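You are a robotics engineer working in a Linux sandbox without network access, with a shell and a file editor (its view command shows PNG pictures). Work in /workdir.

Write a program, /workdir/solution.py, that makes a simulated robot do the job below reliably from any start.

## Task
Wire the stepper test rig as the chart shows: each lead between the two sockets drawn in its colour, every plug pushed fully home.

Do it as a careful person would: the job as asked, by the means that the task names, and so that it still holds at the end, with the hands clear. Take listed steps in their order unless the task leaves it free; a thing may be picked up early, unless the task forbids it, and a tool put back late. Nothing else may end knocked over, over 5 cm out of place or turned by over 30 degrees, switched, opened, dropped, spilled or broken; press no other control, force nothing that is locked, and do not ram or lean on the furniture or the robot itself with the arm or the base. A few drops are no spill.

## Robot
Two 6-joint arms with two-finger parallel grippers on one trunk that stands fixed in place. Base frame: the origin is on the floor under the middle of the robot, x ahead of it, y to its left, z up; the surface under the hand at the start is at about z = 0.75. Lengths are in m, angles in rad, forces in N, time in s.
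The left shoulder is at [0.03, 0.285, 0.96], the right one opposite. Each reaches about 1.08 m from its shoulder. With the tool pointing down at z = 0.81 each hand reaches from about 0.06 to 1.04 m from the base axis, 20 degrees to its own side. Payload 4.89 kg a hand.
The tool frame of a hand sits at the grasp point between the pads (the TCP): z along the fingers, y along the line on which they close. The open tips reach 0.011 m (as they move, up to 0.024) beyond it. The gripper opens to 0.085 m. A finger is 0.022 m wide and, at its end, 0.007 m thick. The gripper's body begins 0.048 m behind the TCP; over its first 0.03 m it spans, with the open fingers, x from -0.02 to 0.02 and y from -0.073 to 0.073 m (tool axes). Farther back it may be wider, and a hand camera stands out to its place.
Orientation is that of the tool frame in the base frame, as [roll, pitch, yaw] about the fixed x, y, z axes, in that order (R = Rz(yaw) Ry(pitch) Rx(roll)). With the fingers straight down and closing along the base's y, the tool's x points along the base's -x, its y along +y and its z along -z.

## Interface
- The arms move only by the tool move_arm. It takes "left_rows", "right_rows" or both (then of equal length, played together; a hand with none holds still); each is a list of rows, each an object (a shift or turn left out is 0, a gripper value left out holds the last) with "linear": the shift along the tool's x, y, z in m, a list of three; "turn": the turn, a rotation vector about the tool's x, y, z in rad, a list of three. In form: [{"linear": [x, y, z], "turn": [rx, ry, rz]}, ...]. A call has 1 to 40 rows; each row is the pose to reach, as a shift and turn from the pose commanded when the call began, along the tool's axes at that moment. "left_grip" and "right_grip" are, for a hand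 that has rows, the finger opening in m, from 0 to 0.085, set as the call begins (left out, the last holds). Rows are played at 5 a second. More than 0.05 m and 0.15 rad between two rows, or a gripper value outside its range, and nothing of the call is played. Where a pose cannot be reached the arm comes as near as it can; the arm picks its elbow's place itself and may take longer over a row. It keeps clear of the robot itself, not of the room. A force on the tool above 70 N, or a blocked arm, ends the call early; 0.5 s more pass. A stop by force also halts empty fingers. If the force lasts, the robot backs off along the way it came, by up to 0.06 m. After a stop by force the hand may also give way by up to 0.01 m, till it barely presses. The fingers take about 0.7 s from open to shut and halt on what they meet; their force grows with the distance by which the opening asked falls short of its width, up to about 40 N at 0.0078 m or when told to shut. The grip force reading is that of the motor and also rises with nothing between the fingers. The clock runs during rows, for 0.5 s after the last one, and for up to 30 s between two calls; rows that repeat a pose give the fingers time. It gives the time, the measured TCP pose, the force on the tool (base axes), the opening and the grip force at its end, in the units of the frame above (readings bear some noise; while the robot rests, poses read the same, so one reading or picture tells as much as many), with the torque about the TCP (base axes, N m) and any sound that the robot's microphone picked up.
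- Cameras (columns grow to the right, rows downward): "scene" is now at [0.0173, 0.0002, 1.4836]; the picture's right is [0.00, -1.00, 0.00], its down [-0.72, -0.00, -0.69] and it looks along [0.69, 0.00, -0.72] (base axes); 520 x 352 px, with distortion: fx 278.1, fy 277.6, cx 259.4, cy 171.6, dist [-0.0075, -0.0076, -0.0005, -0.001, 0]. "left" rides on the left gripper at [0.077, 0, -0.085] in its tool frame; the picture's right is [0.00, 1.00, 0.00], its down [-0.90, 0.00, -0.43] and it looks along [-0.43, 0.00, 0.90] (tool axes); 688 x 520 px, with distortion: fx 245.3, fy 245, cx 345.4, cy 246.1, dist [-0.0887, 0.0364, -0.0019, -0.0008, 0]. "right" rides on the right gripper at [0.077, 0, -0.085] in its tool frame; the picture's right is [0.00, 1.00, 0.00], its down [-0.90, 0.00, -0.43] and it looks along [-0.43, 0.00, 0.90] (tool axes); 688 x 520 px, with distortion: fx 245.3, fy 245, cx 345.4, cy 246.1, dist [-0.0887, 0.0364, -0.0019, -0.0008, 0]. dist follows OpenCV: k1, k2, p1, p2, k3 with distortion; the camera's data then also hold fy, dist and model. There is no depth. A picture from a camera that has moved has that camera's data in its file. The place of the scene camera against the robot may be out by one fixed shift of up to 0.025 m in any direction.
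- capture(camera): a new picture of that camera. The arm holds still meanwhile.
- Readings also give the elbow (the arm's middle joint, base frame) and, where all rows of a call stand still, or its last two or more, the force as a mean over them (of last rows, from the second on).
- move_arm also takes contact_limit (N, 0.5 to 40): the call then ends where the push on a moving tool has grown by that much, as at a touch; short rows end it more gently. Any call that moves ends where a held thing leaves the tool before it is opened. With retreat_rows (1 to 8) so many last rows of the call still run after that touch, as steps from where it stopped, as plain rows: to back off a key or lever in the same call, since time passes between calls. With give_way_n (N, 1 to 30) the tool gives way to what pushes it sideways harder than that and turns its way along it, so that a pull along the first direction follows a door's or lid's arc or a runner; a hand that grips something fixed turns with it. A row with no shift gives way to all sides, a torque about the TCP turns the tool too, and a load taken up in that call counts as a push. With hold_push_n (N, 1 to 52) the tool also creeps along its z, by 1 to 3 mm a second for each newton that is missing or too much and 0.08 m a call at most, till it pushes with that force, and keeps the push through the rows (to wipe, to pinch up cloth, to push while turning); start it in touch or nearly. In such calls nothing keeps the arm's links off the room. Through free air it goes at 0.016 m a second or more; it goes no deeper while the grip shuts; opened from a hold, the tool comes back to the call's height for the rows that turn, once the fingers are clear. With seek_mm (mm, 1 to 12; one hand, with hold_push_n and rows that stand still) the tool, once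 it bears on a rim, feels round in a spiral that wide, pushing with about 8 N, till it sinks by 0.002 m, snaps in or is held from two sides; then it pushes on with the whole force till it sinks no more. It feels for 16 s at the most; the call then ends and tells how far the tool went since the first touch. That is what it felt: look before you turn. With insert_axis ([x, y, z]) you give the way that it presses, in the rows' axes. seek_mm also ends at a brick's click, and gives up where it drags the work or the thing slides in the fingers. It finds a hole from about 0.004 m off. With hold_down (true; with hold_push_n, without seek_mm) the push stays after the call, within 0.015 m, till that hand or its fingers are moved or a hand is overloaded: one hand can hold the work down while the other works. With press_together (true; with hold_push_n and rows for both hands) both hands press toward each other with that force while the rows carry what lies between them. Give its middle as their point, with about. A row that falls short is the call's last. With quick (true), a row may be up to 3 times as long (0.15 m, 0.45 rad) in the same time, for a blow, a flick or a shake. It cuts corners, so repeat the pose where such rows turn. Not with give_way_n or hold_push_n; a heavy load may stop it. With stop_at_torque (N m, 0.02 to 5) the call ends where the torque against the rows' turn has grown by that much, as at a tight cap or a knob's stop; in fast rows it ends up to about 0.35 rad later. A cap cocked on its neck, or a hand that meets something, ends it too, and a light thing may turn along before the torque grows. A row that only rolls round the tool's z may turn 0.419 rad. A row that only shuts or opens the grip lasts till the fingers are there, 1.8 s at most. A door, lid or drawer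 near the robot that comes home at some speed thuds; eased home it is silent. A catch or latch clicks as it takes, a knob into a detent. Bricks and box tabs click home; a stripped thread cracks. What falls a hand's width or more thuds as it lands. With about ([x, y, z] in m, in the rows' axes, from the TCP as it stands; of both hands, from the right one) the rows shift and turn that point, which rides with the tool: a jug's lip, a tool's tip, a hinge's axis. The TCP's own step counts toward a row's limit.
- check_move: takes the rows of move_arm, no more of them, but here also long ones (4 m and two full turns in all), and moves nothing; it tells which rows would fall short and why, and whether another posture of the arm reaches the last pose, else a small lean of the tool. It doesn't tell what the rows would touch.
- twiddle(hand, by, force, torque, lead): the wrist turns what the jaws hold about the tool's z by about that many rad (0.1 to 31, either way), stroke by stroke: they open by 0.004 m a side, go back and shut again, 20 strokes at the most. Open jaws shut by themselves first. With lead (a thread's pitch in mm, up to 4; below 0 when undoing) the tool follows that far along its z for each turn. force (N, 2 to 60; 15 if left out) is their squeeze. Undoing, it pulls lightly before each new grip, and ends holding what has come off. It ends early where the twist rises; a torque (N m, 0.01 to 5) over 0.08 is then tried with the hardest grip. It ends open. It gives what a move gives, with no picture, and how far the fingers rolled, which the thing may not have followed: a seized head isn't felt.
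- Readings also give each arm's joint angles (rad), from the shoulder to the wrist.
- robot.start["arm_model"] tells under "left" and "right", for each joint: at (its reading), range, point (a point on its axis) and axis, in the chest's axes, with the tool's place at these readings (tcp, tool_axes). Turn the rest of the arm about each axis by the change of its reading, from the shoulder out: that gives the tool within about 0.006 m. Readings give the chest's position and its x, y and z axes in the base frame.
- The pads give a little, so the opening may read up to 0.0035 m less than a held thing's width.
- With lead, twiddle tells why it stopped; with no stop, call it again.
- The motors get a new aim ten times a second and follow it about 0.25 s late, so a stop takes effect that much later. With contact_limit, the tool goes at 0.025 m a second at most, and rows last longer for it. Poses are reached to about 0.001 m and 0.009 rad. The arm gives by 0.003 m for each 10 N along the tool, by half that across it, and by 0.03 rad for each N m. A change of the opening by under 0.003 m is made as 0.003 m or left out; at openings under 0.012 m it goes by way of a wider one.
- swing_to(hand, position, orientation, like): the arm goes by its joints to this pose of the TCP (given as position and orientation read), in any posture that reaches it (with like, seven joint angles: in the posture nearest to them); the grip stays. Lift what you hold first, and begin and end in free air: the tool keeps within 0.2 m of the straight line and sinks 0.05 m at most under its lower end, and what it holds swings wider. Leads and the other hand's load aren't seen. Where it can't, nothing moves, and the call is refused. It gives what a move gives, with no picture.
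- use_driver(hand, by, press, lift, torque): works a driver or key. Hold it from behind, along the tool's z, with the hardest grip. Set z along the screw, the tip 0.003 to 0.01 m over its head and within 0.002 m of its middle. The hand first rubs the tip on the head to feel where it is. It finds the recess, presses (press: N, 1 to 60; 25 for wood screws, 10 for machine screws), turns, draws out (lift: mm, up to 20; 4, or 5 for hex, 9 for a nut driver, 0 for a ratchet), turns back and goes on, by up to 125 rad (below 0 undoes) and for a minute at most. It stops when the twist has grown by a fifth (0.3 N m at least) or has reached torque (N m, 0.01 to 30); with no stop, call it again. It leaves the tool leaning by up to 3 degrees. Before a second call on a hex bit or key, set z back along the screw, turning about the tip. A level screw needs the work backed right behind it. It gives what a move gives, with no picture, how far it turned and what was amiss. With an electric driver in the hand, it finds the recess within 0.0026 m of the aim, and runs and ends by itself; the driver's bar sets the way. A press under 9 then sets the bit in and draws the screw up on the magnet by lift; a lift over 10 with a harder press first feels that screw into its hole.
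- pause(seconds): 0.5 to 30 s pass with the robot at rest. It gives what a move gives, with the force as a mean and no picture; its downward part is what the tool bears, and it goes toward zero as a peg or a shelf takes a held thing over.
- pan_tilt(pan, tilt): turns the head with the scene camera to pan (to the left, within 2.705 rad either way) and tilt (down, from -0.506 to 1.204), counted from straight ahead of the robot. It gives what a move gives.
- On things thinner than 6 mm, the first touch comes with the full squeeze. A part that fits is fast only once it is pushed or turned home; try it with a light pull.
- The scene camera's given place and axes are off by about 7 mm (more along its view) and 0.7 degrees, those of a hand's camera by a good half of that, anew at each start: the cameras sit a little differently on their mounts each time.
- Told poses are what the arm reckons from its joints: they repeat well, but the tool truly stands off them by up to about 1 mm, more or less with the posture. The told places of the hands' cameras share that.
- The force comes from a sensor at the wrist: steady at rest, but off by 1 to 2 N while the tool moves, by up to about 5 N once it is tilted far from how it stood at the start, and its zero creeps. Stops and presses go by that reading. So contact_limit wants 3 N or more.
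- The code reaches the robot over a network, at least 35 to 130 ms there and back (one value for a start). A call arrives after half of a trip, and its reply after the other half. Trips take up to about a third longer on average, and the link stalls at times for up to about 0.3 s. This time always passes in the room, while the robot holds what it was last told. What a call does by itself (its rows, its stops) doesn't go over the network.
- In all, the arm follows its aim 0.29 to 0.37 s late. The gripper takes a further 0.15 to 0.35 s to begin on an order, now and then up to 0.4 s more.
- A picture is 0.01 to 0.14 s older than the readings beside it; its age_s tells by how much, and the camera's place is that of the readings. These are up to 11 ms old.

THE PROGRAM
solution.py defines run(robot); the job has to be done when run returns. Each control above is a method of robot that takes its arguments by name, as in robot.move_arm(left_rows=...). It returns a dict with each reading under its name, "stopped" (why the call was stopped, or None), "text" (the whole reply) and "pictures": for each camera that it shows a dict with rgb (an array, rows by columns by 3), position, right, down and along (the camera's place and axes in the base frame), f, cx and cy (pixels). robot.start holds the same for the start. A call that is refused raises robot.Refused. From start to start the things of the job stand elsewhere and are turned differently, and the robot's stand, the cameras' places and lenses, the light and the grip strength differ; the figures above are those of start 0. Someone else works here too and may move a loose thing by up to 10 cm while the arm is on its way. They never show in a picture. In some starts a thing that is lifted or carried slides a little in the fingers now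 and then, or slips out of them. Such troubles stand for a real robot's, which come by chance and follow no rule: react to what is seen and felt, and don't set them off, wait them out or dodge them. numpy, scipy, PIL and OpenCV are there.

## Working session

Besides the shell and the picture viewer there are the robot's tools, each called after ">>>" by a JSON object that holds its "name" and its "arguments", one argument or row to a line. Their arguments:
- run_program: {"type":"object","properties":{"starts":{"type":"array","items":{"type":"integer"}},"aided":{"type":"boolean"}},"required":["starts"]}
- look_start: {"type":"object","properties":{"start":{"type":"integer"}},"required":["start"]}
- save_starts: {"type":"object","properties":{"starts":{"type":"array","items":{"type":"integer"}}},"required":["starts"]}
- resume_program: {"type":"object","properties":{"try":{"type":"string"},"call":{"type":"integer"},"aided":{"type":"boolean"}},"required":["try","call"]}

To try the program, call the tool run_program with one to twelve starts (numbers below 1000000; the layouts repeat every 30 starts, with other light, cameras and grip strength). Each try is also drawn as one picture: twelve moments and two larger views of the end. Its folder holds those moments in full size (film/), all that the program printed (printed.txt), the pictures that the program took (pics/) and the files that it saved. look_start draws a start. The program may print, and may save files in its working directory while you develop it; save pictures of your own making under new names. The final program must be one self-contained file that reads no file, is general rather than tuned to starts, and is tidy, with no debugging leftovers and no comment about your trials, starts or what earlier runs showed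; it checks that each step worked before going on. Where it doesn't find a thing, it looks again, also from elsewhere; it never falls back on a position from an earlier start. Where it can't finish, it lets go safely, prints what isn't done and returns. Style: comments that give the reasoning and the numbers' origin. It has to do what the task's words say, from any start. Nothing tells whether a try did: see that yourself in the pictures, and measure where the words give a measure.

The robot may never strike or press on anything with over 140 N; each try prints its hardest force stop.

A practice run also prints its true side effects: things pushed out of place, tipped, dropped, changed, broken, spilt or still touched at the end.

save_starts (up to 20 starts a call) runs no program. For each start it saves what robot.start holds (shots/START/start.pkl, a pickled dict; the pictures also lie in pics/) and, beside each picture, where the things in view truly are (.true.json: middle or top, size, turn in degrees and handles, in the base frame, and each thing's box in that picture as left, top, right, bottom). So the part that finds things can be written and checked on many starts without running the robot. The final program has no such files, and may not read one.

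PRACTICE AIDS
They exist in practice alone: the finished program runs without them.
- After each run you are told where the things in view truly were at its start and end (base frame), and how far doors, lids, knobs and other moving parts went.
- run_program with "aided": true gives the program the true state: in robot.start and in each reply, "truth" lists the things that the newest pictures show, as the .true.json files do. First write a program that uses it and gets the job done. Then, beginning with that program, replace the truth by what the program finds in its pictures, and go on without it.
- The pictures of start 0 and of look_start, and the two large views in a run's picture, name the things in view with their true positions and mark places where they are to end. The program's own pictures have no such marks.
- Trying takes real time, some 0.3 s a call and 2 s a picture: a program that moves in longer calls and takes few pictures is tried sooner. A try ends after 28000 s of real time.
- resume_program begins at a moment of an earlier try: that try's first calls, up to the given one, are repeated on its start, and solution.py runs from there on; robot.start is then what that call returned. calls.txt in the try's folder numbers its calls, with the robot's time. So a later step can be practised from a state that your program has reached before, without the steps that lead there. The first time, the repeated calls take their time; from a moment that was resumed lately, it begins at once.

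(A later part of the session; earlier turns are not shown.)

```bash
cd /workdir; cat src/p3_plugs.py src/p4_hand.py
```

```text
# ---------------------------------------------------------------- mat and plugs

Plug = namedtuple("Plug", "middle yaw score")


def mat_pixels(rgb):
    """The mat's teal: much less red than green, and nearly as much blue."""
    red, green, blue = (cv2.GaussianBlur(rgb, (0, 0), 1.0) + 4).transpose(2, 0, 1)
    return (green > 1.22 * red) & (blue > 1.08 * red) & (blue < 1.03 * green) & (blue > 0.78 * green)


class Mat:
    """The mat that the leads lie on. Its yaw is the heading across it, away from the robot."""

    def __init__(self, middle, yaw):
        self.middle, self.yaw = np.r_[middle, MAT_Z], yaw
        self.axes = np.array([heading(yaw), leftward(yaw)])

    def offset(self, points):
        """How far points lie ahead of the mat's middle and to the left of it."""
        return (points - self.middle) @ self.axes.T

    def resting(self, point):
        """The middle of a plug that lies at this place, on the mat or on the table beside it."""
        on_mat = np.all(abs(self.offset(point)) < MAT_SIZE / 2 + 0.003)
        return np.r_[point[:2], (MAT_Z if on_mat else TABLE_Z) + BODY_HALF_WIDTH]


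def find_mat(view, tolerance):
    """The mat from a picture that shows all of it, or None."""
    mask = cv2.morphologyEx(mat_pixels(view.rgb).astype(np.uint8), cv2.MORPH_OPEN, disc(1))
    outlines, _ = cv2.findContours(cv2.morphologyEx(mask, cv2.MORPH_CLOSE, disc(4)),
                                   cv2.RETR_EXTERNAL, cv2.CHAIN_APPROX_NONE)
    for outline in sorted(outlines, key=cv2.contourArea, reverse=True)[:4]:
        middle, size, turn = cv2.minAreaRect(view.on_plane(outline, MAT_Z * UP)[:, :2].astype(np.float32))
        if np.all(abs(np.sort(size) - MAT_SIZE) < tolerance):
            turn += 90 * (size[0] > size[1])
            return Mat(middle, np.radians((turn + 90) % 180 - 90))
    return None


def log_colour(rgb):
    logs = np.log(rgb + 8)
    return np.stack([logs[..., 0] - logs[..., 1], logs[..., 2] - logs[..., 1], logs.mean(-1)], -1)


def ramp(values, zero, one):
    return np.clip((values - zero) / (one - zero), 0, 1)


def plug_parts(middle, yaw):
    """Corner points of a level plug's convex parts: body, sleeve, and the cord's stiff start."""
    axes = np.array([heading(yaw), leftward(yaw), UP])
    # The body's edges are rounded off by about 1 mm.
    wide, narrow = BODY_HALF_WIDTH, BODY_HALF_WIDTH - 0.001
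    square = np.array([(a * s, b * t) for a, b in ((wide, narrow), (narrow, wide))
                       for s in (-1, 1) for t in (-1, 1)])
    circle = np.array([(np.cos(a), np.sin(a)) for a in np.arange(8) * np.pi / 4])
    rear, tail = -BODY_HALF, -BODY_HALF - SLEEVE
    parts = (((BODY_HALF, square), (rear, square)),
             ((rear, 0.0043 * circle), (tail, 0.0025 * circle)),
             ((tail, 0.002 * circle), (tail - 0.006, 0.002 * circle)))
    return [middle + np.vstack([np.column_stack([np.full(8, x), ring]) for x, ring in part]) @ axes
            for part in parts]


class Plan:
    """A picture redrawn on a level plane and sorted into the colours of the leads.

    Rows run away from the rig and columns to its right. The gripper is left out.
    """

    def __init__(self, view, rig, mat, middle, half_depth, half_width, step):
        self.view, self.mat, self.middle, self.step = view, mat, mat.resting(middle), step
        self.axes = np.array([-rig.left, -rig.inward])
        self.points = grid(self.middle, self.axes[1], self.axes[0], half_depth, half_width, step)
        soft = cv2.GaussianBlur(view.rgb, (0, 0), 0.7)
        teal = mat_pixels(view.rgb)
        reference = log_colour(np.median(soft[teal] if teal.sum() > 500 else soft.reshape(-1, 3), 0))
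        soft[view.fingertip_row():] = np.nan
        rgb = view.sample(soft, self.points, np.nan)
        self.seen = ~np.isnan(rgb[..., 0]) & (rig.before(self.points) > 0.012)
        red, blue, level = (log_colour(np.nan_to_num(rgb)) - reference).astype(np.float32).transpose(2, 0, 1)
        fit = {name: np.max([np.exp(-2 * np.hypot((red - a) / da, (blue - b) / db)) for a, b, da, db in hues], 0)
               for name, hues in HUES.items()}
        total = sum(fit.values()) + 1e-5
        self.share = {name: value / total * self.seen for name, value in fit.items()}
        self.split_grey(self.share.pop("grey"), self.share.pop("mat"), red, level)
        for name, rims in RIMS.items():
            beside = cv2.dilate((self.share[name] > 0.6).astype(np.uint8), disc(0.003 / step)) > 0
            for rim in rims:
                self.share[rim][beside] = 0

    def split_grey(self, grey, teal, red, level):
        """Sort grey into black, white and table; level is the log of the brightness."""
        def local(weights, size):
            blurred = [cv2.GaussianBlur(image, (0, 0), size / self.step) for image in (weights * level, weights)]
            return blurred[0] / (blurred[1] + 1e-3)

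        # On the mat, anything grey is a lead. Glare makes black as bright as the mat and shade
        # makes white as dark, so the two are told apart by the mean over a plug's width.
        ground = local(teal, 0.012)
        bright = ramp(local(grey, 0.0025) - ground, 0.12, 0.25)
        # A blurred black edge is dark and slightly grey, unlike a shadow, which stays teal.
        edge = teal * ramp(level - ground, -0.05, -0.3) * ramp(red, 0.04, 0.14)
        # On the grey table, a lead has to stand out as something narrower than 24 mm.
        eye = self.view.position
        below = eye + (self.points - eye) * (MAT_Z - eye[2]) / (self.middle[2] - eye[2])
        outside = (abs(self.mat.offset(below)) - MAT_SIZE / 2).max(-1)
        table, wide = self.seen & (outside > 0.004), disc(0.012 / self.step)
        rise = level - np.maximum(cv2.morphologyEx(np.where(table, level, np.float32(9)), cv2.MORPH_OPEN, wide),
                                  local(grey * table, 0.015))
        fall = cv2.morphologyEx(np.where(table, level, np.float32(-9)), cv2.MORPH_CLOSE, wide) - level
        on_mat = outside < -0.004
        self.share["white"] = grey * np.where(on_mat, bright, ramp(rise, 0.05, 0.15))
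        self.share["black"] = np.where(on_mat, grey * (1 - bright) + edge,
                                       grey * np.where(table, ramp(fall, 0.25, 0.5), ramp(level - ground, 0, -0.2)))

    def pixels(self, points):
        """Where points at any height show in the plan."""
        eye = self.view.position
        flat = eye + (points - eye) * ((self.middle[2] - eye[2]) / (points[..., 2] - eye[2]))[..., None]
        return (flat - self.middle) @ self.axes.T / self.step + (np.array(self.seen.shape[::-1]) - 1) / 2

    def silhouette(self, parts):
        mask = np.zeros(self.seen.shape, np.uint8)
        for part in parts:
            cv2.fillConvexPoly(mask, cv2.convexHull(np.round(self.pixels(part) * 16).astype(np.int32)), 1, shift=4)
        return mask > 0

    def agreement(self, share, middle, yaw):
        """How well a plug at this pose explains a colour: 1 if its outline is filled and the
        3 mm round it are empty. Summed over strips across the plug, so that it varies smoothly."""
        axes = np.array([heading(yaw), leftward(yaw)])[:, :2] @ self.axes[:, :2].T
        hulls = [cv2.convexHull((self.pixels(part) @ axes.T).astype(np.float32))[:, 0]
                 for part in plug_parts(middle, yaw)]
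        start, end = hulls[2][:, 0].min(), hulls[0][:, 0].max()
        rim = 0.003 / self.step
        along = np.r_[np.linspace(start, end, 48)[1:] - (end - start) / 94, end + rim * np.array([1, 3, 5]) / 6]
        low, high = np.full(50, np.inf), np.full(50, -np.inf)
        for hull in hulls:
            a, b = hull, np.roll(hull, -1, 0)
            t = (along[:, None] - a[:, 0]) / (b[:, 0] - a[:, 0] + 1e-9)
            across = np.where((t >= 0) & (t <= 1), a[:, 1] + t * (b[:, 1] - a[:, 1]), np.nan)
            low, high = np.fmin(low, np.fmin.reduce(across, 1)), np.fmax(high, np.fmax.reduce(across, 1))
        low[47:], high[47:] = low[44], high[44]
        inside = low[:, None] + (high - low)[:, None] * (np.arange(10) + 0.5) / 10
        beside = np.hstack([low[:, None] - rim * np.array([1, 3, 5]) / 6, high[:, None] + rim * np.array([1, 3, 5]) / 6])
        across = np.hstack([inside, beside])
        pixels = np.stack([np.broadcast_to(along[:, None], across.shape), across], -1) @ axes
        values = map_coordinates(share, [pixels[..., 1], pixels[..., 0]], order=1)
        area = np.hstack([np.repeat((high - low)[:, None] / 10, 10, 1), np.full((50, 6), rim / 3)])
        own = np.zeros(area.shape, bool)
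        own[:47, :10] = True
        return ((values * area)[own].sum() - (values * area)[~own].sum()) / area[own].sum()

    def values(self, image, points):
        pixels = self.pixels(points)
        return map_coordinates(image.astype(np.float32), [pixels[..., 1], pixels[..., 0]], order=1)

    def fit(self, share, middle, yaw):
        """The plug pose near this one that best explains a colour."""
        def pose(change):
            return middle + np.r_[change[:2] / 1000, 0], yaw + change[2] / 20

        result = minimize(lambda change: -self.agreement(share, *pose(change)), np.zeros(3),
                          method="Nelder-Mead", options={"initial_simplex": 2 * np.eye(4, 3) - 0.5,
                                                         "xatol": 0.1, "fatol": 0.002, "maxfev": 120})
        middle, yaw = pose(result.x)
        # Farther out than the pin reaches, only the cord can cross a short arc behind the plug.
        arc = middle - (TIP + 0.008) * np.array([heading(yaw + turn) for turn in np.linspace(-0.4, 0.4, 21)])
        return Plug(middle, wrapped(yaw), -result.fun - 0.15 * (1 - self.values(share, arc).max()))

    def plugs(self, name, count):
        """Up to count loose plugs of this colour that are wholly in view, the plainest first."""
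        share, found = self.share[name].copy(), []
        offsets = grid(np.zeros(3), self.axes[1], self.axes[0], 0.018, 0.018, self.step)
        turns = np.arange(12) * np.pi / 12
        bodies = [(abs(offsets @ heading(turn)) < BODY_HALF) & (abs(offsets @ leftward(turn)) < BODY_HALF_WIDTH)
                  for turn in turns]
        for _ in range(count + 2):
            filled = np.array([cv2.filter2D(share, -1, (body / body.sum()).astype(np.float32),
                                            borderType=cv2.BORDER_CONSTANT) for body in bodies])
            turn, row, column = np.unravel_index(filled.argmax(), filled.shape)
            if filled.max() < 0.5:
                break
            start = self.points[row, column]
            start = self.view.on_plane(self.view.project(start), self.mat.resting(start))[0]
            # The sleeve and the cord tell which end is the back.
            plug = max((self.fit(share, start, turns[turn] + half) for half in (0, np.pi)),
                       key=lambda plug: plug.score)
            around = grid(plug.middle, heading(plug.yaw), leftward(plug.yaw), 0.028, 0.008, 0.004)
            if plug.score > 0.45 and self.values(self.seen, around).min() > 0.5:
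                found.append(plug)
            covered = self.silhouette(plug_parts(plug.middle, plug.yaw)[:2]).astype(np.uint8)
            share[cv2.dilate(covered, disc(0.0015 / self.step)) > 0] = 0
        return sorted(found, key=lambda plug: -plug.score)[:count]

    def clearance(self, name):
        """For each place, the distance to the nearest other lead than this one."""
        own = cv2.dilate((self.share[name] > 0.5).astype(np.uint8), disc(0.004 / self.step))
        foreign = (sum(share for other, share in self.share.items() if other != name) > 0.6) & (own == 0)
        # A cord fills nearly half of a 9 mm square, a speck of noise much less.
        foreign = cv2.blur(foreign.astype(np.float32), (round(0.009 / self.step),) * 2) > 0.2
        return cv2.distanceTransform((~foreign).astype(np.uint8), cv2.DIST_L2, 5) * self.step

    def stray_end(self, name, other):
        """Where to seek a plug of this lead that was not recognised, apart from its other end:
        at the thickest part of the lead, or else where its cord runs off the mat."""
        share = self.share[name] * (abs(self.mat.offset(self.points)) < MAT_SIZE / 2 + 0.08).all(-1)
        if other is not None:
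            share[np.linalg.norm((self.points - other)[..., :2], axis=2) < 0.04] = 0
        # So blurred, a cord reaches 0.5 and a plug's body 0.95.
        thickness = cv2.GaussianBlur(share, (0, 0), 0.003 / self.step)
        if thickness.max() < 0.7:
            ahead, aside = self.mat.offset(self.points).transpose(2, 0, 1)
            outside = np.maximum(-ahead - MAT_SIZE[0] / 2, abs(aside) - MAT_SIZE[1] / 2)
            thickness = np.where(thickness > 0.3, outside, -1.0)
        return self.points[np.unravel_index(thickness.argmax(), thickness.shape)]

    def cord_holds(self, name, near):
        """The (middle, yaw) of straight stretches of this cord, the best first: those near to
        this place and with room for the fingers on both sides."""
        offsets = grid(np.zeros(3), self.axes[1], self.axes[0], 0.025, 0.025, self.step)
        taken, holds = ((sum(self.share.values()) > 0.6) | ~self.seen).astype(np.float32), []
        distance = np.linalg.norm((self.points - near)[..., :2], axis=2)

        def mean(image, zone):
            return cv2.filter2D(image, -1, (zone / zone.sum()).astype(np.float32))

        for yaw in np.arange(16) * np.pi / 16:
            along, across = abs(offsets @ heading(yaw)), abs(offsets @ leftward(yaw))
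            along = along < FINGER_WIDTH / 2 + 0.002
            straight = mean(self.share[name], along & (across < 0.0012)) > 0.65
            beside = mean(taken, along & (across > 0.005) & (across < NARROW_OPENING / 2 + 0.008))
            # Another cord under one finger covers a sixth of that ground, and costs 0.1 m.
            holds += zip((distance + 0.6 * beside)[straight], self.points[straight], repeat(yaw))
        return [hold[1:] for hold in sorted(holds, key=lambda hold: hold[0])]

    def finger_gaps(self, plug):
        """How far from this plug's axis the left and the right finger are to come down so that
        they meet no other lead, or as little of one as may be; and whether both are clear."""
        own = cv2.dilate(self.silhouette(plug_parts(plug.middle, plug.yaw)).astype(np.uint8), disc(0.003 / self.step))
        clutter = (sum(self.share.values()) > 0.6) & (own == 0)
        ahead, left = heading(plug.yaw), leftward(plug.yaw)

        def is_clear(side, gap):
            half = (gap + FINGER_THICKNESS + 0.001 - BODY_HALF_WIDTH) / 2
            ground = grid(plug.middle + side * (BODY_HALF_WIDTH + half) * left, ahead, left,
                          FINGER_WIDTH / 2 + 0.002, half, 0.001)
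            return self.values(clutter, ground).mean() < 0.02

        gaps = [next((gap for gap in FINGER_GAPS if is_clear(side, gap)), None) for side in (1, -1)]
        return [gap or FINGER_GAPS[-1] for gap in gaps], None not in gaps


def measure_pin(view, middle, yaw):
    """Where the pin of a held plug shows against a blank ground: its root and its tip ahead of
    the plug's supposed middle, and how far it is to the left."""
    step = 0.00025
    points = grid(middle + 0.028 * heading(yaw), heading(yaw), leftward(yaw), 0.024, 0.0075, step)
    patch = np.log(view.sample(cv2.GaussianBlur(view.rgb, (0, 0), 0.6), points) + 15)

    def sides(column):
        """The colours 3.2 to 4.2 mm to the right and the left: on the body, but beside the pin."""
        return [patch[:, column + side * np.arange(13, 18)].mean(1) for side in (-1, 1)]

    def contrast(column):
        """Row by row, how much the pin's width differs from both sides; a label spoils only one."""
        pin = patch[:, column - 6:column + 7]
        return np.minimum(*(np.sqrt(np.mean((pin - side[:, None]) ** 2, (1, 2))) for side in sides(column)))

    column = max(range(17, patch.shape[1] - 17), key=lambda column: contrast(column).sum())
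    root = np.minimum(*(np.linalg.norm(side[8:] - side[:-8], axis=1) for side in sides(column)))[:-40].argmax() + 4
    pin = contrast(column)[root:]
    tip = root + np.cumsum(pin - 0.35 * pin[:60].max()).argmax()
    return [(points[root, column] - middle) @ heading(yaw), (points[tip, column] - middle) @ heading(yaw),
            (points[tip, column] - middle) @ leftward(yaw)]


# ---------------------------------------------------------------- the hand

class Trouble(Exception):
    """A step did not work. The hand is freed, and the job goes on from a fresh look."""


class Hand:
    """One arm, steered by poses in the base frame. A pose is (TCP position, tool axes)."""

    def __init__(self, robot, side):
        self.robot, self.side, self.mount = robot, side, np.zeros(6)
        start = robot.start
        self.shoulder = np.array(start["chest position"]) \
            + np.array(start["arm_model"][side]["point"][0]) @ np.array(start["chest axes"])
        self.heard = []
        self.read(start)

    def read(self, reply):
        self.position = np.array(reply[self.side + "_position"], float)
        self.axes = Rotation.from_euler("xyz", reply[self.side + "_orientation"]).as_matrix()
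        self.force = np.array(reply[self.side + "_ft_force"], float)
        self.width = reply[self.side + "_width"]
        self.stopped = reply.get("stopped")
        self.heard += re.findall(r"\b(snap|pop)\b", " ".join(re.findall(r"heard:.*", reply.get("text", ""))))

    def play(self, rows, grip=None, **options):
        if grip is not None:
            options[self.side + "_grip"] = grip
        try:
            self.read(self.robot.move_arm(**{self.side + "_rows": rows}, **options))
        except self.robot.Refused as refusal:
            raise Trouble(f"a move was refused ({refusal})") from None

    def reaches(self, pose, slack=0.0):
        position, axes = pose
        distance = np.linalg.norm((position - WRIST * axes[:, 2] - self.shoulder)[:2])
        return WRIST_RANGE[0] + slack < distance < WRIST_RANGE[1] - slack

    def move(self, *poses, step=0.045, **options):
        """Go through the poses in straight lines, by step m a row at most. False if stopped."""
        path, (start, start_axes) = [], (self.position, self.axes)
        for end, end_axes in poses:
            turn = Rotation.from_matrix(start_axes.T @ end_axes).as_rotvec()
            # A row may turn by 0.15 rad for its 0.05 m; turns are slowed in that proportion.
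            count = int(max(np.linalg.norm(end - start), np.linalg.norm(turn) / 3) / step) + 1
            path += [(start + part * (end - start), start_axes @ Rotation.from_rotvec(part * turn).as_matrix())
                     for part in np.arange(1, count + 1) / count]
            start, start_axes = end, end_axes
        for first in range(0, len(path), 40):
            self.play([{"linear": ((position - self.position) @ self.axes).tolist(),
                        "turn": Rotation.from_matrix(self.axes.T @ axes).as_rotvec().tolist()}
                       for position, axes in path[first:first + 40]], **options)
            if self.stopped:
                return False
        return True

    def travel(self, *poses, **options):
        """A move through free air, which has to arrive."""
        if not self.move(*poses, **options) or np.linalg.norm(self.position - poses[-1][0]) > 0.015:
            raise Trouble(f"the hand did not arrive ({self.stopped or 'out of reach'})")

    def shifted(self, shift):
        return self.position + shift, self.axes

    def grip(self, width):
        self.play([{"linear": [0.0, 0.0, 0.0]}], grip=width)

    def look(self, pose=None, **options):
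        if pose is not None:
            self.travel(pose, **options)
        return View(self.robot.capture(camera=self.side)["pictures"][self.side], self.mount)
```

```bash
cd /workdir; cat src/p5_job.py src/p6_plan.py
```

```text
# ---------------------------------------------------------------- handling plugs

class Hold(namedtuple("Hold", "tilt behind above turn", defaults=[0.0])):
    """A hold on a plug: the hand's lean, how far the TCP is behind its middle and above it, and
    how far the hand is to be turned from the rig's heading when it puts the plug down."""

    def pose(self, middle, yaw):
        """The hand's pose with this yaw when the plug's middle is here."""
        return middle - self.behind * heading(yaw) + self.above * UP, tool_axes(yaw, self.tilt)


# Beyond the usual leans the TCP shifts, so that the pads still meet the middle of the body.
HOLDS = [Hold(tilt, GRASP_BEHIND + GRASP_ABOVE * (np.tan(tilt) - np.tan(np.clip(tilt, 0, TILT))), GRASP_ABOVE)
         for tilt in TILTS]


def first_found(attempts, what):
    for result in attempts:
        if result is not None:
            return result
    raise Trouble(f"cannot find {what}")


class Bench:
    """The robot at the bench: what it has measured there, and what it can do with one plug."""

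    def __init__(self, robot):
        self.robot, self.hand = robot, Hand(robot, "right")
        self.mat = self.rig = self.panel = self.hold = None
        self.chart = {}
        # How far to the left of their measured places the sockets turned out to be.
        self.felt = []
        # The force reading just before a push, and the places where a cord has been gripped.
        self.unloaded, self.tugged = np.zeros(3), []
        # Whether the held plug lay among other cords, which it might have picked up with it.
        self.entangled = False

    # ------------------------------------------------------------ looking

    def scene_views(self):
        yield View(self.robot.start["pictures"]["scene"])
        for pan, tilt in ((0.0, 0.8), (-0.4, 0.8), (0.4, 0.8), (0.0, 1.1), (0.0, 0.5)):
            self.robot.pan_tilt(pan=pan, tilt=tilt)
            yield View(self.robot.capture(camera="scene")["pictures"]["scene"])

    def survey(self):
        """Find the mat, read the chart, and measure the rig."""
        hand = self.hand
        # The right arm reaches every socket, so the left one only has to keep out of its way.
        Hand(self.robot, "left").travel((np.array([0.40, 0.62, 1.12]), tool_axes(0, 0)))
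        self.mat = mat = first_found((find_mat(view, 0.06) for view in self.scene_views()), "the mat")
        ahead, left = mat.axes
        # The rig stands about 0.2 m beyond the mat's middle, and the chart 0.2 m behind that.
        row = mat.middle + 0.19 * ahead + (SOCKET_Z - MAT_Z) * UP
        chart = mat.middle + 0.41 * ahead + 0.275 * UP
        shifts = ((0.0, 0.0), (0.03, 0.0), (0.03, 0.06), (0.03, -0.06), (0.08, 0.0))
        self.chart = first_found((read_chart(hand.look(camera_pose(
            chart + aside * left, mat.yaw, 0.84, 0.29 + back, 0.14))) for back, aside in shifts), "the chart")
        self.rig, hand.mount = first_found(
            (self.measure_rig(row + aside * left, 0.25 + back) for back, aside in shifts), "the sockets")
        self.mat = first_found((find_mat(hand.look((mat.middle + 0.06 * ahead + height * UP, tool_axes(mat.yaw, 0))),
                                         0.02) for height in (0.26, 0.32)), "the mat")
        self.panel = Panel(self.look_down(self.rig), self.rig)

    def measure_rig(self, row, distance):
        """The rig's pose and the camera's mount from a front view and five more, or None."""
        front = self.hand.look(camera_pose(row, self.mat.yaw, 0.73, distance, 0.21))
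        rig = spot_rig(front)
        if rig is None:
            return None
        # Views from both sides and from above, mirrored so that their errors cancel.
        others = [self.hand.look(camera_pose(rig.middle + aside * rig.left, rig.yaw + turn, tilt, 0.23, 0.21))
                  for aside, turn, tilt in ((-0.15, 0.55, 0.45), (-0.15, -0.55, 0.45), (0.0, 0.0, 0.25),
                                            (0.15, 0.55, 0.45), (0.15, -0.55, 0.45))]
        return calibrate([front] + others, rig)

    def look_down(self, rig, aside=0.0, height=0.27):
        return self.hand.look((rig.at(aside, 0.135, MAT_Z + height), tool_axes(rig.yaw, 0)), grip=OPENING)

    def table_plan(self, view, aside=0.0):
        """A plan of the table from the panel to its near edge."""
        return Plan(view, self.rig, self.mat, self.rig.at(aside, 0.19, MAT_Z), 0.19, 0.40, 0.001)

    def overview(self):
        """A plan of the whole mat. Rig and mat are both loose, so both are found anew."""
        rig = self.rig
        for _ in range(4):
            view = self.look_down(rig)
            rig, sure = self.panel.locate(view, rig)
            if sure:
                # Less than 1.5 mm is the noise of this measurement.
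                if np.linalg.norm(rig.sockets - self.rig.sockets, axis=1).max() > 0.0015:
                    self.rig = rig
                self.mat = find_mat(view, 0.012) or self.mat
                return self.table_plan(view)
        raise Trouble("cannot find the rig again")

    def loose_plugs(self, colour, count, plan):
        """Up to count loose plugs of this lead, from left to right. Those that the overview
        does not show are sought from nearer by."""
        plugs = plan.plugs(colour, count)
        for aside in (0.0, 0.2, -0.2):
            if len(plugs) >= count:
                break
            nearer = self.table_plan(self.look_down(self.rig, aside, 0.18), aside)
            plugs += [new for new in nearer.plugs(colour, count)
                      if all(np.linalg.norm(new.middle - old.middle) > 0.012 for old in plugs)]
        plugs = sorted(plugs, key=lambda plug: -plug.score)[:count]
        return sorted(plugs, key=lambda plug: -self.rig.aside(plug.middle))

    def look_closely(self, point):
        """A fine plan of this place's surroundings."""
        rig = self.rig
        poses = (camera_pose(point, rig.yaw, tilt, 0.17, 0.30) for tilt in TILTS)
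        # The hand itself stays 0.06 m from the panel.
        poses = ((position - rig.inward * max(0.06 - rig.before(position), 0), axes) for position, axes in poses)
        view = self.hand.look(first_found(filter(self.hand.reaches, poses), "a place to look from"))
        return Plan(view, rig, self.mat, point, 0.07, 0.07, 0.0005)

    # ------------------------------------------------------------ what the hand can do

    def possible(self, pose, slack=0.0):
        """Whether the arm reaches this pose with the hand 5 mm or more from the rig's boxes."""
        points, margin = pose[0] + HAND_OUTLINE @ pose[1].T, 0.005 + slack
        inside = (self.rig.before(points) < margin) & (points[:, 2] < BOX_TOP_Z + margin) \
            & (abs(self.rig.aside(points)) < RIG_HALF_LENGTH + margin)
        return self.hand.reaches(pose, slack) and not inside.any()

    def wrist_turns(self, yaw):
        """For a plug or cord that points this way: the hand's yaw when it grips, and its turn from
        the rig's heading when it lets go. What points backward is gripped the wrong way round,
        and is then brought as near to facing the rig as the wrist allows."""
        askew = wrapped(yaw - self.rig.yaw)
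        return (yaw, 0.0) if abs(askew) <= MOST_YAW else (yaw + np.pi, -np.sign(askew) * MOST_YAW)

    def hold_for(self, plug, target, slack=0.0):
        """The best hold that serves both where the plug lies and at its target, which is a
        socket's number or a place on the mat. None if there is none."""
        rig, to_socket = self.rig, isinstance(target, int)
        goal = rig.sockets[target] - BODY_HALF * rig.inward if to_socket else target
        yaw, turn = self.wrist_turns(plug.yaw)
        holds = (hold._replace(turn=turn) for hold in HOLDS if not to_socket or (hold.tilt >= LEAST_TILT and not turn))
        return next((hold for hold in holds if self.possible(hold.pose(plug.middle, yaw), slack)
                     and (self.hand.reaches if to_socket else self.possible)(hold.pose(goal, rig.yaw + turn))), None)

    # ------------------------------------------------------------ picking up and laying down

    def held_middle(self, yaw):
        return self.hand.position + self.hold.behind * heading(yaw) - self.hold.above * UP

    def holds_plug(self):
        # The pads give by up to 3.5 mm; a cord caught beside the plug would add 4 mm.
        return 0.0085 < self.hand.width < 0.0140

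    def check_hold(self):
        if not self.holds_plug():
            raise Trouble("the plug is not in the fingers")

    def descend(self, pose, opening):
        """Bring the open fingers down to this pose, or as far as they go freely."""
        position, axes = pose
        self.hand.travel((position + 0.06 * UP, axes), (position + 0.02 * UP, axes), grip=opening)
        self.hand.move(pose, contact_limit=6)

    def pick(self, colour, expected, target):
        """Look closely at a loose plug, and take a hold on it that suits its target."""
        hand, plan = self.hand, self.look_closely(expected.middle)
        plug = min(plan.plugs(colour, 2), key=lambda plug: np.linalg.norm(plug.middle - expected.middle), default=None)
        # From so near, a plug scores over 0.8, and a bight of raised cord less than 0.6.
        if plug is None or plug.score < 0.6 or np.linalg.norm(plug.middle - expected.middle) > 0.015:
            raise Trouble(f"the {colour} plug is not where it seemed to be")
        hold, (yaw, _) = self.hold_for(plug, target), self.wrist_turns(plug.yaw)
        if hold is None:
            raise Trouble(f"the hand cannot get at the {colour} plug")
        # The fingers come down off centre if need be, and centre the plug as they close.
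        (left, right), clear = plan.finger_gaps(plug)
        self.descend(hold.pose(plug.middle + (left - right) / 2 * leftward(plug.yaw), yaw), left + right)
        offset = plug.middle - hand.position
        # A fingertip that stands on a cord still has half of the plug's height to grip.
        if -offset[2] > GRASP_ABOVE + 0.0045:
            raise Trouble("something lies under the fingers")
        hand.grip(0.0)
        self.check_hold()
        self.hold, self.entangled = hold._replace(behind=offset @ heading(yaw), above=-offset[2]), not clear

    def carry(self, middle, lowest, partner=None):
        """Bring the held plug over to middle, turning it toward the rig and keeping it at the
        height lowest or more. Round a loose partner it swings in an arc like a skipping rope's,
        which lifts the cord over the neighbouring plugs instead of ploughing through them."""
        hand, rig = self.hand, self.rig
        yaw, final = rig.yaw + wrapped(np.arctan2(-hand.axes[1, 0], -hand.axes[0, 0]) - rig.yaw), rig.yaw + self.hold.turn
        start, poses = self.held_middle(yaw), []
        for part in np.linspace(0, 1, 6):
            point = start + part * (middle - start)
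            point[2] = lowest
            if partner is not None:
                point[2] = max(lowest, partner[2] + np.sqrt(max(ARC ** 2 - np.sum((point - partner)[:2] ** 2), 0)))
            poses.append(self.hold.pose(point, yaw + part * (final - yaw)))
        # A cord that was caught and comes taut stops the hand before it can unplug anything.
        hand.travel(*poses, self.hold.pose(middle, final), step=0.03, **{"contact_limit": 6} if self.entangled else {})
        self.check_hold()

    def let_go(self):
        """Open the fingers, and draw them off along their own length."""
        hand, self.hold = self.hand, None
        hand.grip(OPENING)
        hand.move(hand.shifted(-0.07 * hand.axes[:, 2]), step=0.025)

    def lay_down(self, middle):
        self.carry(middle + 0.012 * UP, middle[2] + 0.03)
        self.hand.move(self.hold.pose(middle, self.rig.yaw + self.hold.turn), contact_limit=6)
        self.let_go()

    def cord_hold(self, plan, colour, near, end):
        """A point of this cord close to near, its heading there toward its end, and the hold for
        it. A place that was gripped before has not helped, and is passed over."""
        # Upright fingers pinch a thin cord best.
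        holds = [Hold(tilt, 0.0, GRASP_ABOVE) for tilt in sorted(TILTS, key=abs)]
        for middle, yaw in plan.cord_holds(colour, near):
            if all(np.linalg.norm(middle - old) > 0.015 for old in self.tugged[-3:]):
                yaw += np.pi * ((end - middle) @ heading(yaw) < 0)
                for hold in holds:
                    if self.possible(hold.pose(middle, self.wrist_turns(yaw)[0]), SLACK):
                        return middle, yaw, hold
        raise Trouble(f"the hand cannot get at the {colour} cord")

    def tug(self, colour, plan, end, near, place):
        """Lift a plug that cannot be gripped by its cord, so that it dangles, and trail it down
        at place. end is where the plug is, and near where the cord is best gripped."""
        hand = self.hand
        spot, _, _ = self.cord_hold(plan, colour, near, end)
        try:
            middle, yaw, hold = self.cord_hold(self.look_closely(spot), colour, spot, end)
        finally:
            self.tugged.append(spot)
        first, turn = self.wrist_turns(yaw)
        # The fingertips go down till they touch, and then just clear of the ground.
        self.descend(hold.pose(middle - 0.008 * UP, first), NARROW_OPENING)
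        hand.move(hand.shifted(0.0015 * UP))
        hand.grip(0.0)
        # The pads give so much that the 4 mm cord can read under 1 mm; two cords read 7 mm or more.
        if not 0.0004 < hand.width < 0.007:
            raise Trouble(f"the {colour} cord is not in the fingers")
        final, length = self.rig.yaw + turn, min(np.linalg.norm(end - middle), 0.1)
        dangling, trailed = (length + 0.04) * UP, place - length * heading(final + yaw - first) + 0.008 * UP
        # A cord that comes taut stops the hand before it can pull a plug out of its socket.
        hand.move(hold.pose(middle + dangling, first), hold.pose(place + dangling, self.rig.yaw),
                  hold.pose(trailed, final), step=0.02, contact_limit=5)
        self.let_go()

    # ------------------------------------------------------------ plugging in

    def mouth(self, socket):
        """Where a plug's middle is when its pin is about to enter this socket."""
        return self.rig.at(SOCKET_LEFT[socket] + np.median(self.felt[-5:] or [0.0]), TIP, SOCKET_Z)

    def depth(self):
        """How far the held plug's pin has gone past the sockets' mouths."""
        return TIP - self.rig.before(self.held_middle(self.rig.yaw))

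    def push(self, depth, limit):
        """Push the held plug toward this depth until the force has grown by limit, then take the
        load off the arm, or the fingers would spring against the panel when they open."""
        hand, inward = self.hand, self.rig.inward
        hand.move(hand.shifted((depth - self.depth()) * inward), step=0.004, contact_limit=limit)
        load = (self.unloaded - hand.force) @ inward
        if load > 3:
< truncated lines 268-294 >
... * 2, hold_push_n=11, seek_mm=5,
                  insert_axis=(self.rig.inward @ hand.axes).tolist())
        # The socket bears the plug by itself only once 8 mm of the pin are in it.
        if self.depth() < rim + 0.008:
            self.level()
            self.push(rim + 0.013, 12)
        if self.depth() < rim + 0.008:
            return False
        self.regrip()
        return True

    def plug_in(self, socket, partner):
        hand, rig = self.hand, self.rig
        # The cord's drag makes the pin droop by about half a millimetre.
        aim = self.mouth(socket) + 0.0006 * UP
        # The plug passes over those already home, and comes down 12 mm short of the panel.
        self.carry(aim - 0.012 * rig.inward, SOCKET_Z + 0.035, partner)
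        # A long move ends up to 1 mm off; two short ones take that out.
        for short in (0.008, 0.004):
            hand.travel(self.hold.pose(aim - short * rig.inward, rig.yaw))
        self.unloaded = hand.force
        hand.heard.clear()
        entered = self.enter()
        # It snaps home at about 14 N. From about 22 N on the whole rig begins to slide.
        for limit in (19, 21, 25):
            if "snap" in hand.heard or not entered:
                break
            if limit > 19:
                self.regrip()
            self.push(PIN + 0.008, limit)
        if "snap" not in hand.heard:
            hand.move(hand.shifted(-(self.depth() + 0.010) * rig.inward), step=0.01)
            raise Trouble(f"the plug did not snap into {SOCKET_NAMES[socket]}")
        self.felt.append(rig.aside(hand.position) - SOCKET_LEFT[socket])
        self.let_go()

    def seated(self, socket):
        """Whether there is a plug in this socket that is fully home, once it has been pushed
        harder than it takes to snap in. One that gives is gripped and pushed again."""
        hand, rig = self.hand, self.rig
        home = self.mouth(socket) + PIN * rig.inward
        hold = first_found((hold for hold in HOLDS if hand.reaches(hold.pose(home, rig.yaw))), "a way to the socket")
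        # Gripped 3 mm farther back than usual, so that the fingers cannot bear on the panel.
        hold = hold._replace(behind=hold.behind + 0.003)
        firm = False
        for _ in range(3):
            self.descend(hold.pose(home, rig.yaw), OPENING)
            self.unloaded = hand.force
            hand.grip(0.0)
            if self.holds_plug():
                self.hold = hold
                before = self.depth()
                self.push(before + 18 / STIFFNESS, 19)
                firm = self.depth() - before < 0.0025
            present = self.holds_plug()
            self.let_go()
            if firm or not present:
                break
        return firm


# ---------------------------------------------------------------- the job

# A plug goes to its target, a socket's number or a place on the mat. other is where the lead's
# other end is, if known. plug is None if it cannot be made out.
Move = namedtuple("Move", "colour plug target other")


class Job(Bench):
    """Which plug goes where, and when."""

    def __init__(self, robot):
        super().__init__(robot)
        self.home = set()
        # For each lead: its failed moves since the last good one, and how often it has made way.
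        self.misses, self.made_way = Counter(), Counter()

    def empty(self, colour):
        return [socket for socket in self.chart[colour] if socket not in self.home]

    def other_end(self, colour, plug, plugs):
        """Where the lead's other plug is, loose or home, or None."""
        ends = [other.middle for other in plugs if other is not plug] \
            + [self.rig.sockets[socket] - BODY_HALF * self.rig.inward for socket in self.chart[colour]
               if socket in self.home]
        return ends[0] if ends else None

    def back_row(self, aside):
        """How far before the panel the back row is at this offset. It stays 0.035 m inside the
        mat's near edge, so that the plugs outweigh the loop of cord that hangs over the table's."""
        return BACK_ROW - max(0.035 - MAT_SIZE[0] / 2 - self.mat.offset(self.rig.at(aside, BACK_ROW, MAT_Z))[0], 0)

    def free_places(self, plan, colour, aside, before, other):
        """Places on the mat where this lead's plug would have room and its cord would reach,
        the nearest to the given one first."""
        rig = self.rig
        places = np.array([rig.at(left, self.back_row(left) - nearer, MAT_Z + BODY_HALF_WIDTH)
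                           for left in aside + np.arange(-60, 61) * 0.01 for nearer in np.arange(14) * 0.01])
        clearance = plan.clearance(colour)
        room = np.minimum(*(plan.values(clearance, places - back * rig.inward) for back in (0.0, 0.02)))
        # A finger reaches 0.024 m from the plug's axis, and all of the body is to lie on the mat.
        good = (room > 0.024) & (abs(self.mat.offset(places)) < MAT_SIZE / 2 - 0.008).all(1)
        if other is not None:
            apart = np.linalg.norm(places - other, axis=1)
            good &= (apart > 0.035) & (apart < SPAN - 0.04)
        # More room is worth a little distance, for plugs are often turned after they are laid.
        cost = np.hypot(rig.aside(places) - aside, rig.before(places) - before) + 0.5 * np.maximum(0.05 - room, 0)
        return places[good][np.argsort(cost[good])]

    def shift(self, plan, colour, plug, other, aside, before, suits):
        """The move that lays a plug at the free place nearest to the given one that suits, or None.
        It stays on its own side of a loose partner, with room for a finger between the two."""
        rig, places = self.rig, self.free_places(plan, colour, aside, before, other)
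        if len(self.empty(colour)) == 2 and other is not None:
            places = places[(places - other) @ rig.left * np.sign((plug.middle - other) @ rig.left) > 0.032]
        return next((Move(colour, plug, place, other) for place in places
                     if suits(place) and self.hold_for(plug, place, SLACK)), None)

    def draw_back(self, plan, colour, plug, other, before):
        """The move that takes a plug farther from the panel, within its lane across the mat."""
        rig, now = self.rig, self.rig.before(plug.middle)
        aside = rig.aside(plug.middle - (before - now) * self.mat.axes[0])
        return self.shift(plan, colour, plug, other, aside, before,
                          lambda place: rig.before(place) > now + 0.02 and abs(rig.aside(place) - aside) < 0.025)

    def make_way(self, colour, plan):
        """Moves that draw back the loose plugs which this lead would hang over."""
        rig, ends = self.rig, SOCKET_LEFT[list(self.chart[colour])]
        for lead in self.chart:
            if lead == colour or not self.empty(lead) or self.made_way[lead] >= 7:
                continue
            plugs = sorted(plan.plugs(lead, len(self.empty(lead))), key=lambda plug: rig.before(plug.middle))
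            if not any(ends.min() - 0.035 < rig.aside(plug.middle) < ends.max() + 0.035 for plug in plugs):
                continue
            for plug in plugs:
                row = self.back_row(rig.aside(plug.middle))
                if rig.before(plug.middle) < row - 0.03:
                    yield self.draw_back(plan, lead, plug, self.other_end(lead, plug, plugs),
                                         min(row, rig.before(plugs[-1].middle) + BACK_STEP))

    def make_ready(self, plan, colour, plug, other, socket):
        """The move to a place from which the hand can take this plug on to its socket."""
        rig = self.rig
        return self.shift(plan, colour, plug, other, rig.aside(plug.middle), max(rig.before(plug.middle), 0.15),
                          lambda place: self.hold_for(Plug(place, rig.yaw, 1.0), socket, 3 * SLACK))

    def moves_for_one(self, colour, plan, plug):
        socket, other = self.empty(colour)[0], self.other_end(colour, plug, [])
        if self.hold_for(plug, socket, SLACK):
            yield Move(colour, plug, socket, other)
        yield self.make_ready(plan, colour, plug, other, socket)
        yield Move(colour, plug, None, other)

    def moves_for_two(self, colour, plan, plugs):
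        """The lead keeps its U shape throughout: its left plug stays on the left and goes into
        the left socket, for a cord that is crossed over kinks up and shoves its neighbours."""
        rig, sockets = self.rig, self.empty(colour)
        others = [plugs[1].middle, plugs[0].middle]
        asides, wanted = [rig.aside(plug.middle) for plug in plugs], SOCKET_LEFT[sockets]
        # For each plug, if it went in now: how far it would be from the other, and on which side.
        spans = [np.linalg.norm(rig.sockets[sockets[i]] - BODY_HALF * rig.inward - others[i]) for i in (0, 1)]
        uncrossed = [wanted[0] - asides[1] > 0.04, asides[0] - wanted[1] > 0.04]
        ready = [self.hold_for(plugs[i], sockets[i], SLACK) for i in (0, 1)]
        for i in np.argsort(spans):
            if uncrossed[i] and spans[i] < SPAN and ready[i]:
                # The other plug will be turned sideways, and then needs room for the hand's width.
                if rig.before(others[i]) < 0.10:
                    yield self.draw_back(plan, colour, plugs[1 - i], plugs[i].middle, 0.125)
                yield Move(colour, plugs[i], sockets[i], others[i])
        # Too far: walk. The leading plug steps ahead, if possible past the other's socket; when
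        # it can get no farther, the trailing one closes up.
        way = np.sign(wanted.mean() - np.mean(asides))
        lead, trail = (0, 1) if way > 0 else (1, 0)
        goal = way * min(way * wanted[trail] + 0.07, way * asides[trail] + STRIDE)
        for i, aside in ((lead, goal), (trail, asides[lead] - way * 0.07)):
            if way * (aside - asides[i]) > 0.05:
                yield self.shift(plan, colour, plugs[i], others[i], aside, BACK_ROW,
                                 lambda place: way * (rig.aside(place) - asides[i]) > 0.04)
        for i in (lead, trail):
            if not ready[i]:
                yield self.make_ready(plan, colour, plugs[i], others[i], sockets[i])
        # No room to walk: the leading plug goes in and draws the other after it.
        yield Move(colour, plugs[lead], sockets[lead] if ready[lead] else None, others[lead])

    def next_move(self, colour, plan):
        """The best move that brings this lead on. Where a plug cannot be gripped, the move's
        target is None."""
        count = len(self.empty(colour))
        move = next(filter(None, self.make_way(colour, plan)), None) if count == 2 else None
        if move:
            self.made_way[move.colour] += 1
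            return move
        plugs = self.loose_plugs(colour, count, plan)
        if len(plugs) < count:
            return Move(colour, None, None, self.other_end(colour, None, plugs))
        return next(filter(None, self.moves_for_two(colour, plan, plugs) if count == 2
                           else self.moves_for_one(colour, plan, plugs[0])))

    def spare_place(self, plan, move, end):
        """A free place for a plug that is now at end, in the middle of the mat's depth and within
        reach of the hand as it is held."""
        rig, hold = self.rig, self.hold or HOLDS[0]
        places = [*self.free_places(plan, move.colour, rig.aside(end), 0.18, move.other),
                  *(self.mat.resting(rig.at(part * rig.aside(end), 0.15, MAT_Z)) for part in (1.0, 0.7, 0.4))]
        return first_found((place for place in places if self.possible(hold.pose(place, rig.yaw), SLACK)),
                           "a place to lay the plug")

    def perform(self, move, plan):
        colour, plug, target, other = move
        if plug is None:
            end = plan.stray_end(colour, other)
            self.tug(colour, plan, end, end, self.spare_place(plan, move, end))
        elif target is None or self.misses[colour] >= 2:
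            self.tug(colour, plan, plug.middle, plug.middle - TIP * heading(plug.yaw),
                     self.spare_place(plan, move, plug.middle))
        elif isinstance(target, int):
            self.pick(colour, plug, target)
            try:
                self.plug_in(target, other if len(self.empty(colour)) == 2 else None)
            except Trouble:
                if self.holds_plug():
                    self.lay_down(self.spare_place(plan, move, self.rig.sockets[target]))
                raise
            self.home.add(target)
        else:
            self.pick(colour, plug, target)
            self.lay_down(target)

    def wire(self, colour):
        """Move plugs until both of this lead's are home, or too much has gone wrong."""
        troubles = 0
        for _ in range(25):
            if not self.empty(colour) or troubles >= 8:
                return
            lead = colour
            try:
                plan = self.overview()
                move = self.next_move(colour, plan)
                lead = move.colour
                self.perform(move, plan)
                self.misses[lead] = 0
            except Trouble as trouble:
                print(f"{lead} lead: {trouble}")
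                troubles += 1
                # Two tries at the plug, then two at its cord, and so on in turn.
                self.misses[lead] = (self.misses[lead] + 1) % 4
                self.let_go()

    def order(self):
        """The leads from the middle of the mat outward, for the outer ones walk through the
        lanes that the inner ones leave. Of two equally far out, the one nearer its sockets."""
        plan = self.overview()
        asides = {colour: np.mean([self.rig.aside(plug.middle) for plug in plan.plugs(colour, 2)] or [1.0])
                  for colour in self.chart}
        lanes = sorted(asides, key=asides.get)
        return sorted(lanes, key=lambda colour: (abs(2 * lanes.index(colour) + 1 - len(lanes)),
                                                 abs(SOCKET_LEFT[list(self.chart[colour])].mean() - asides[colour])))

    def inspect(self):
        """Try every plug by hand, since handling one lead can pull at another."""
        self.overview()
        for socket in sorted(self.home):
            if not self.seated(socket):
                print(f"no plug is home in {SOCKET_NAMES[socket]} any more")
                self.home.remove(socket)

    def work(self):
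        self.survey()
        order = self.order()
        for _ in range(3):
            for colour in 2 * order:
                self.wire(colour)
            self.inspect()
            if len(self.home) == len(SOCKET_NAMES):
                break


def run(robot):
    job = Job(robot)
    try:
        job.work()
    except Trouble as trouble:
        print(f"Giving up: {trouble}.")
    job.let_go()
    missing = [name for socket, name in enumerate(SOCKET_NAMES) if socket not in job.home]
    print("Not done: no plug is home in " + ", ".join(missing) + "." if missing else "All seven leads are home.")
```

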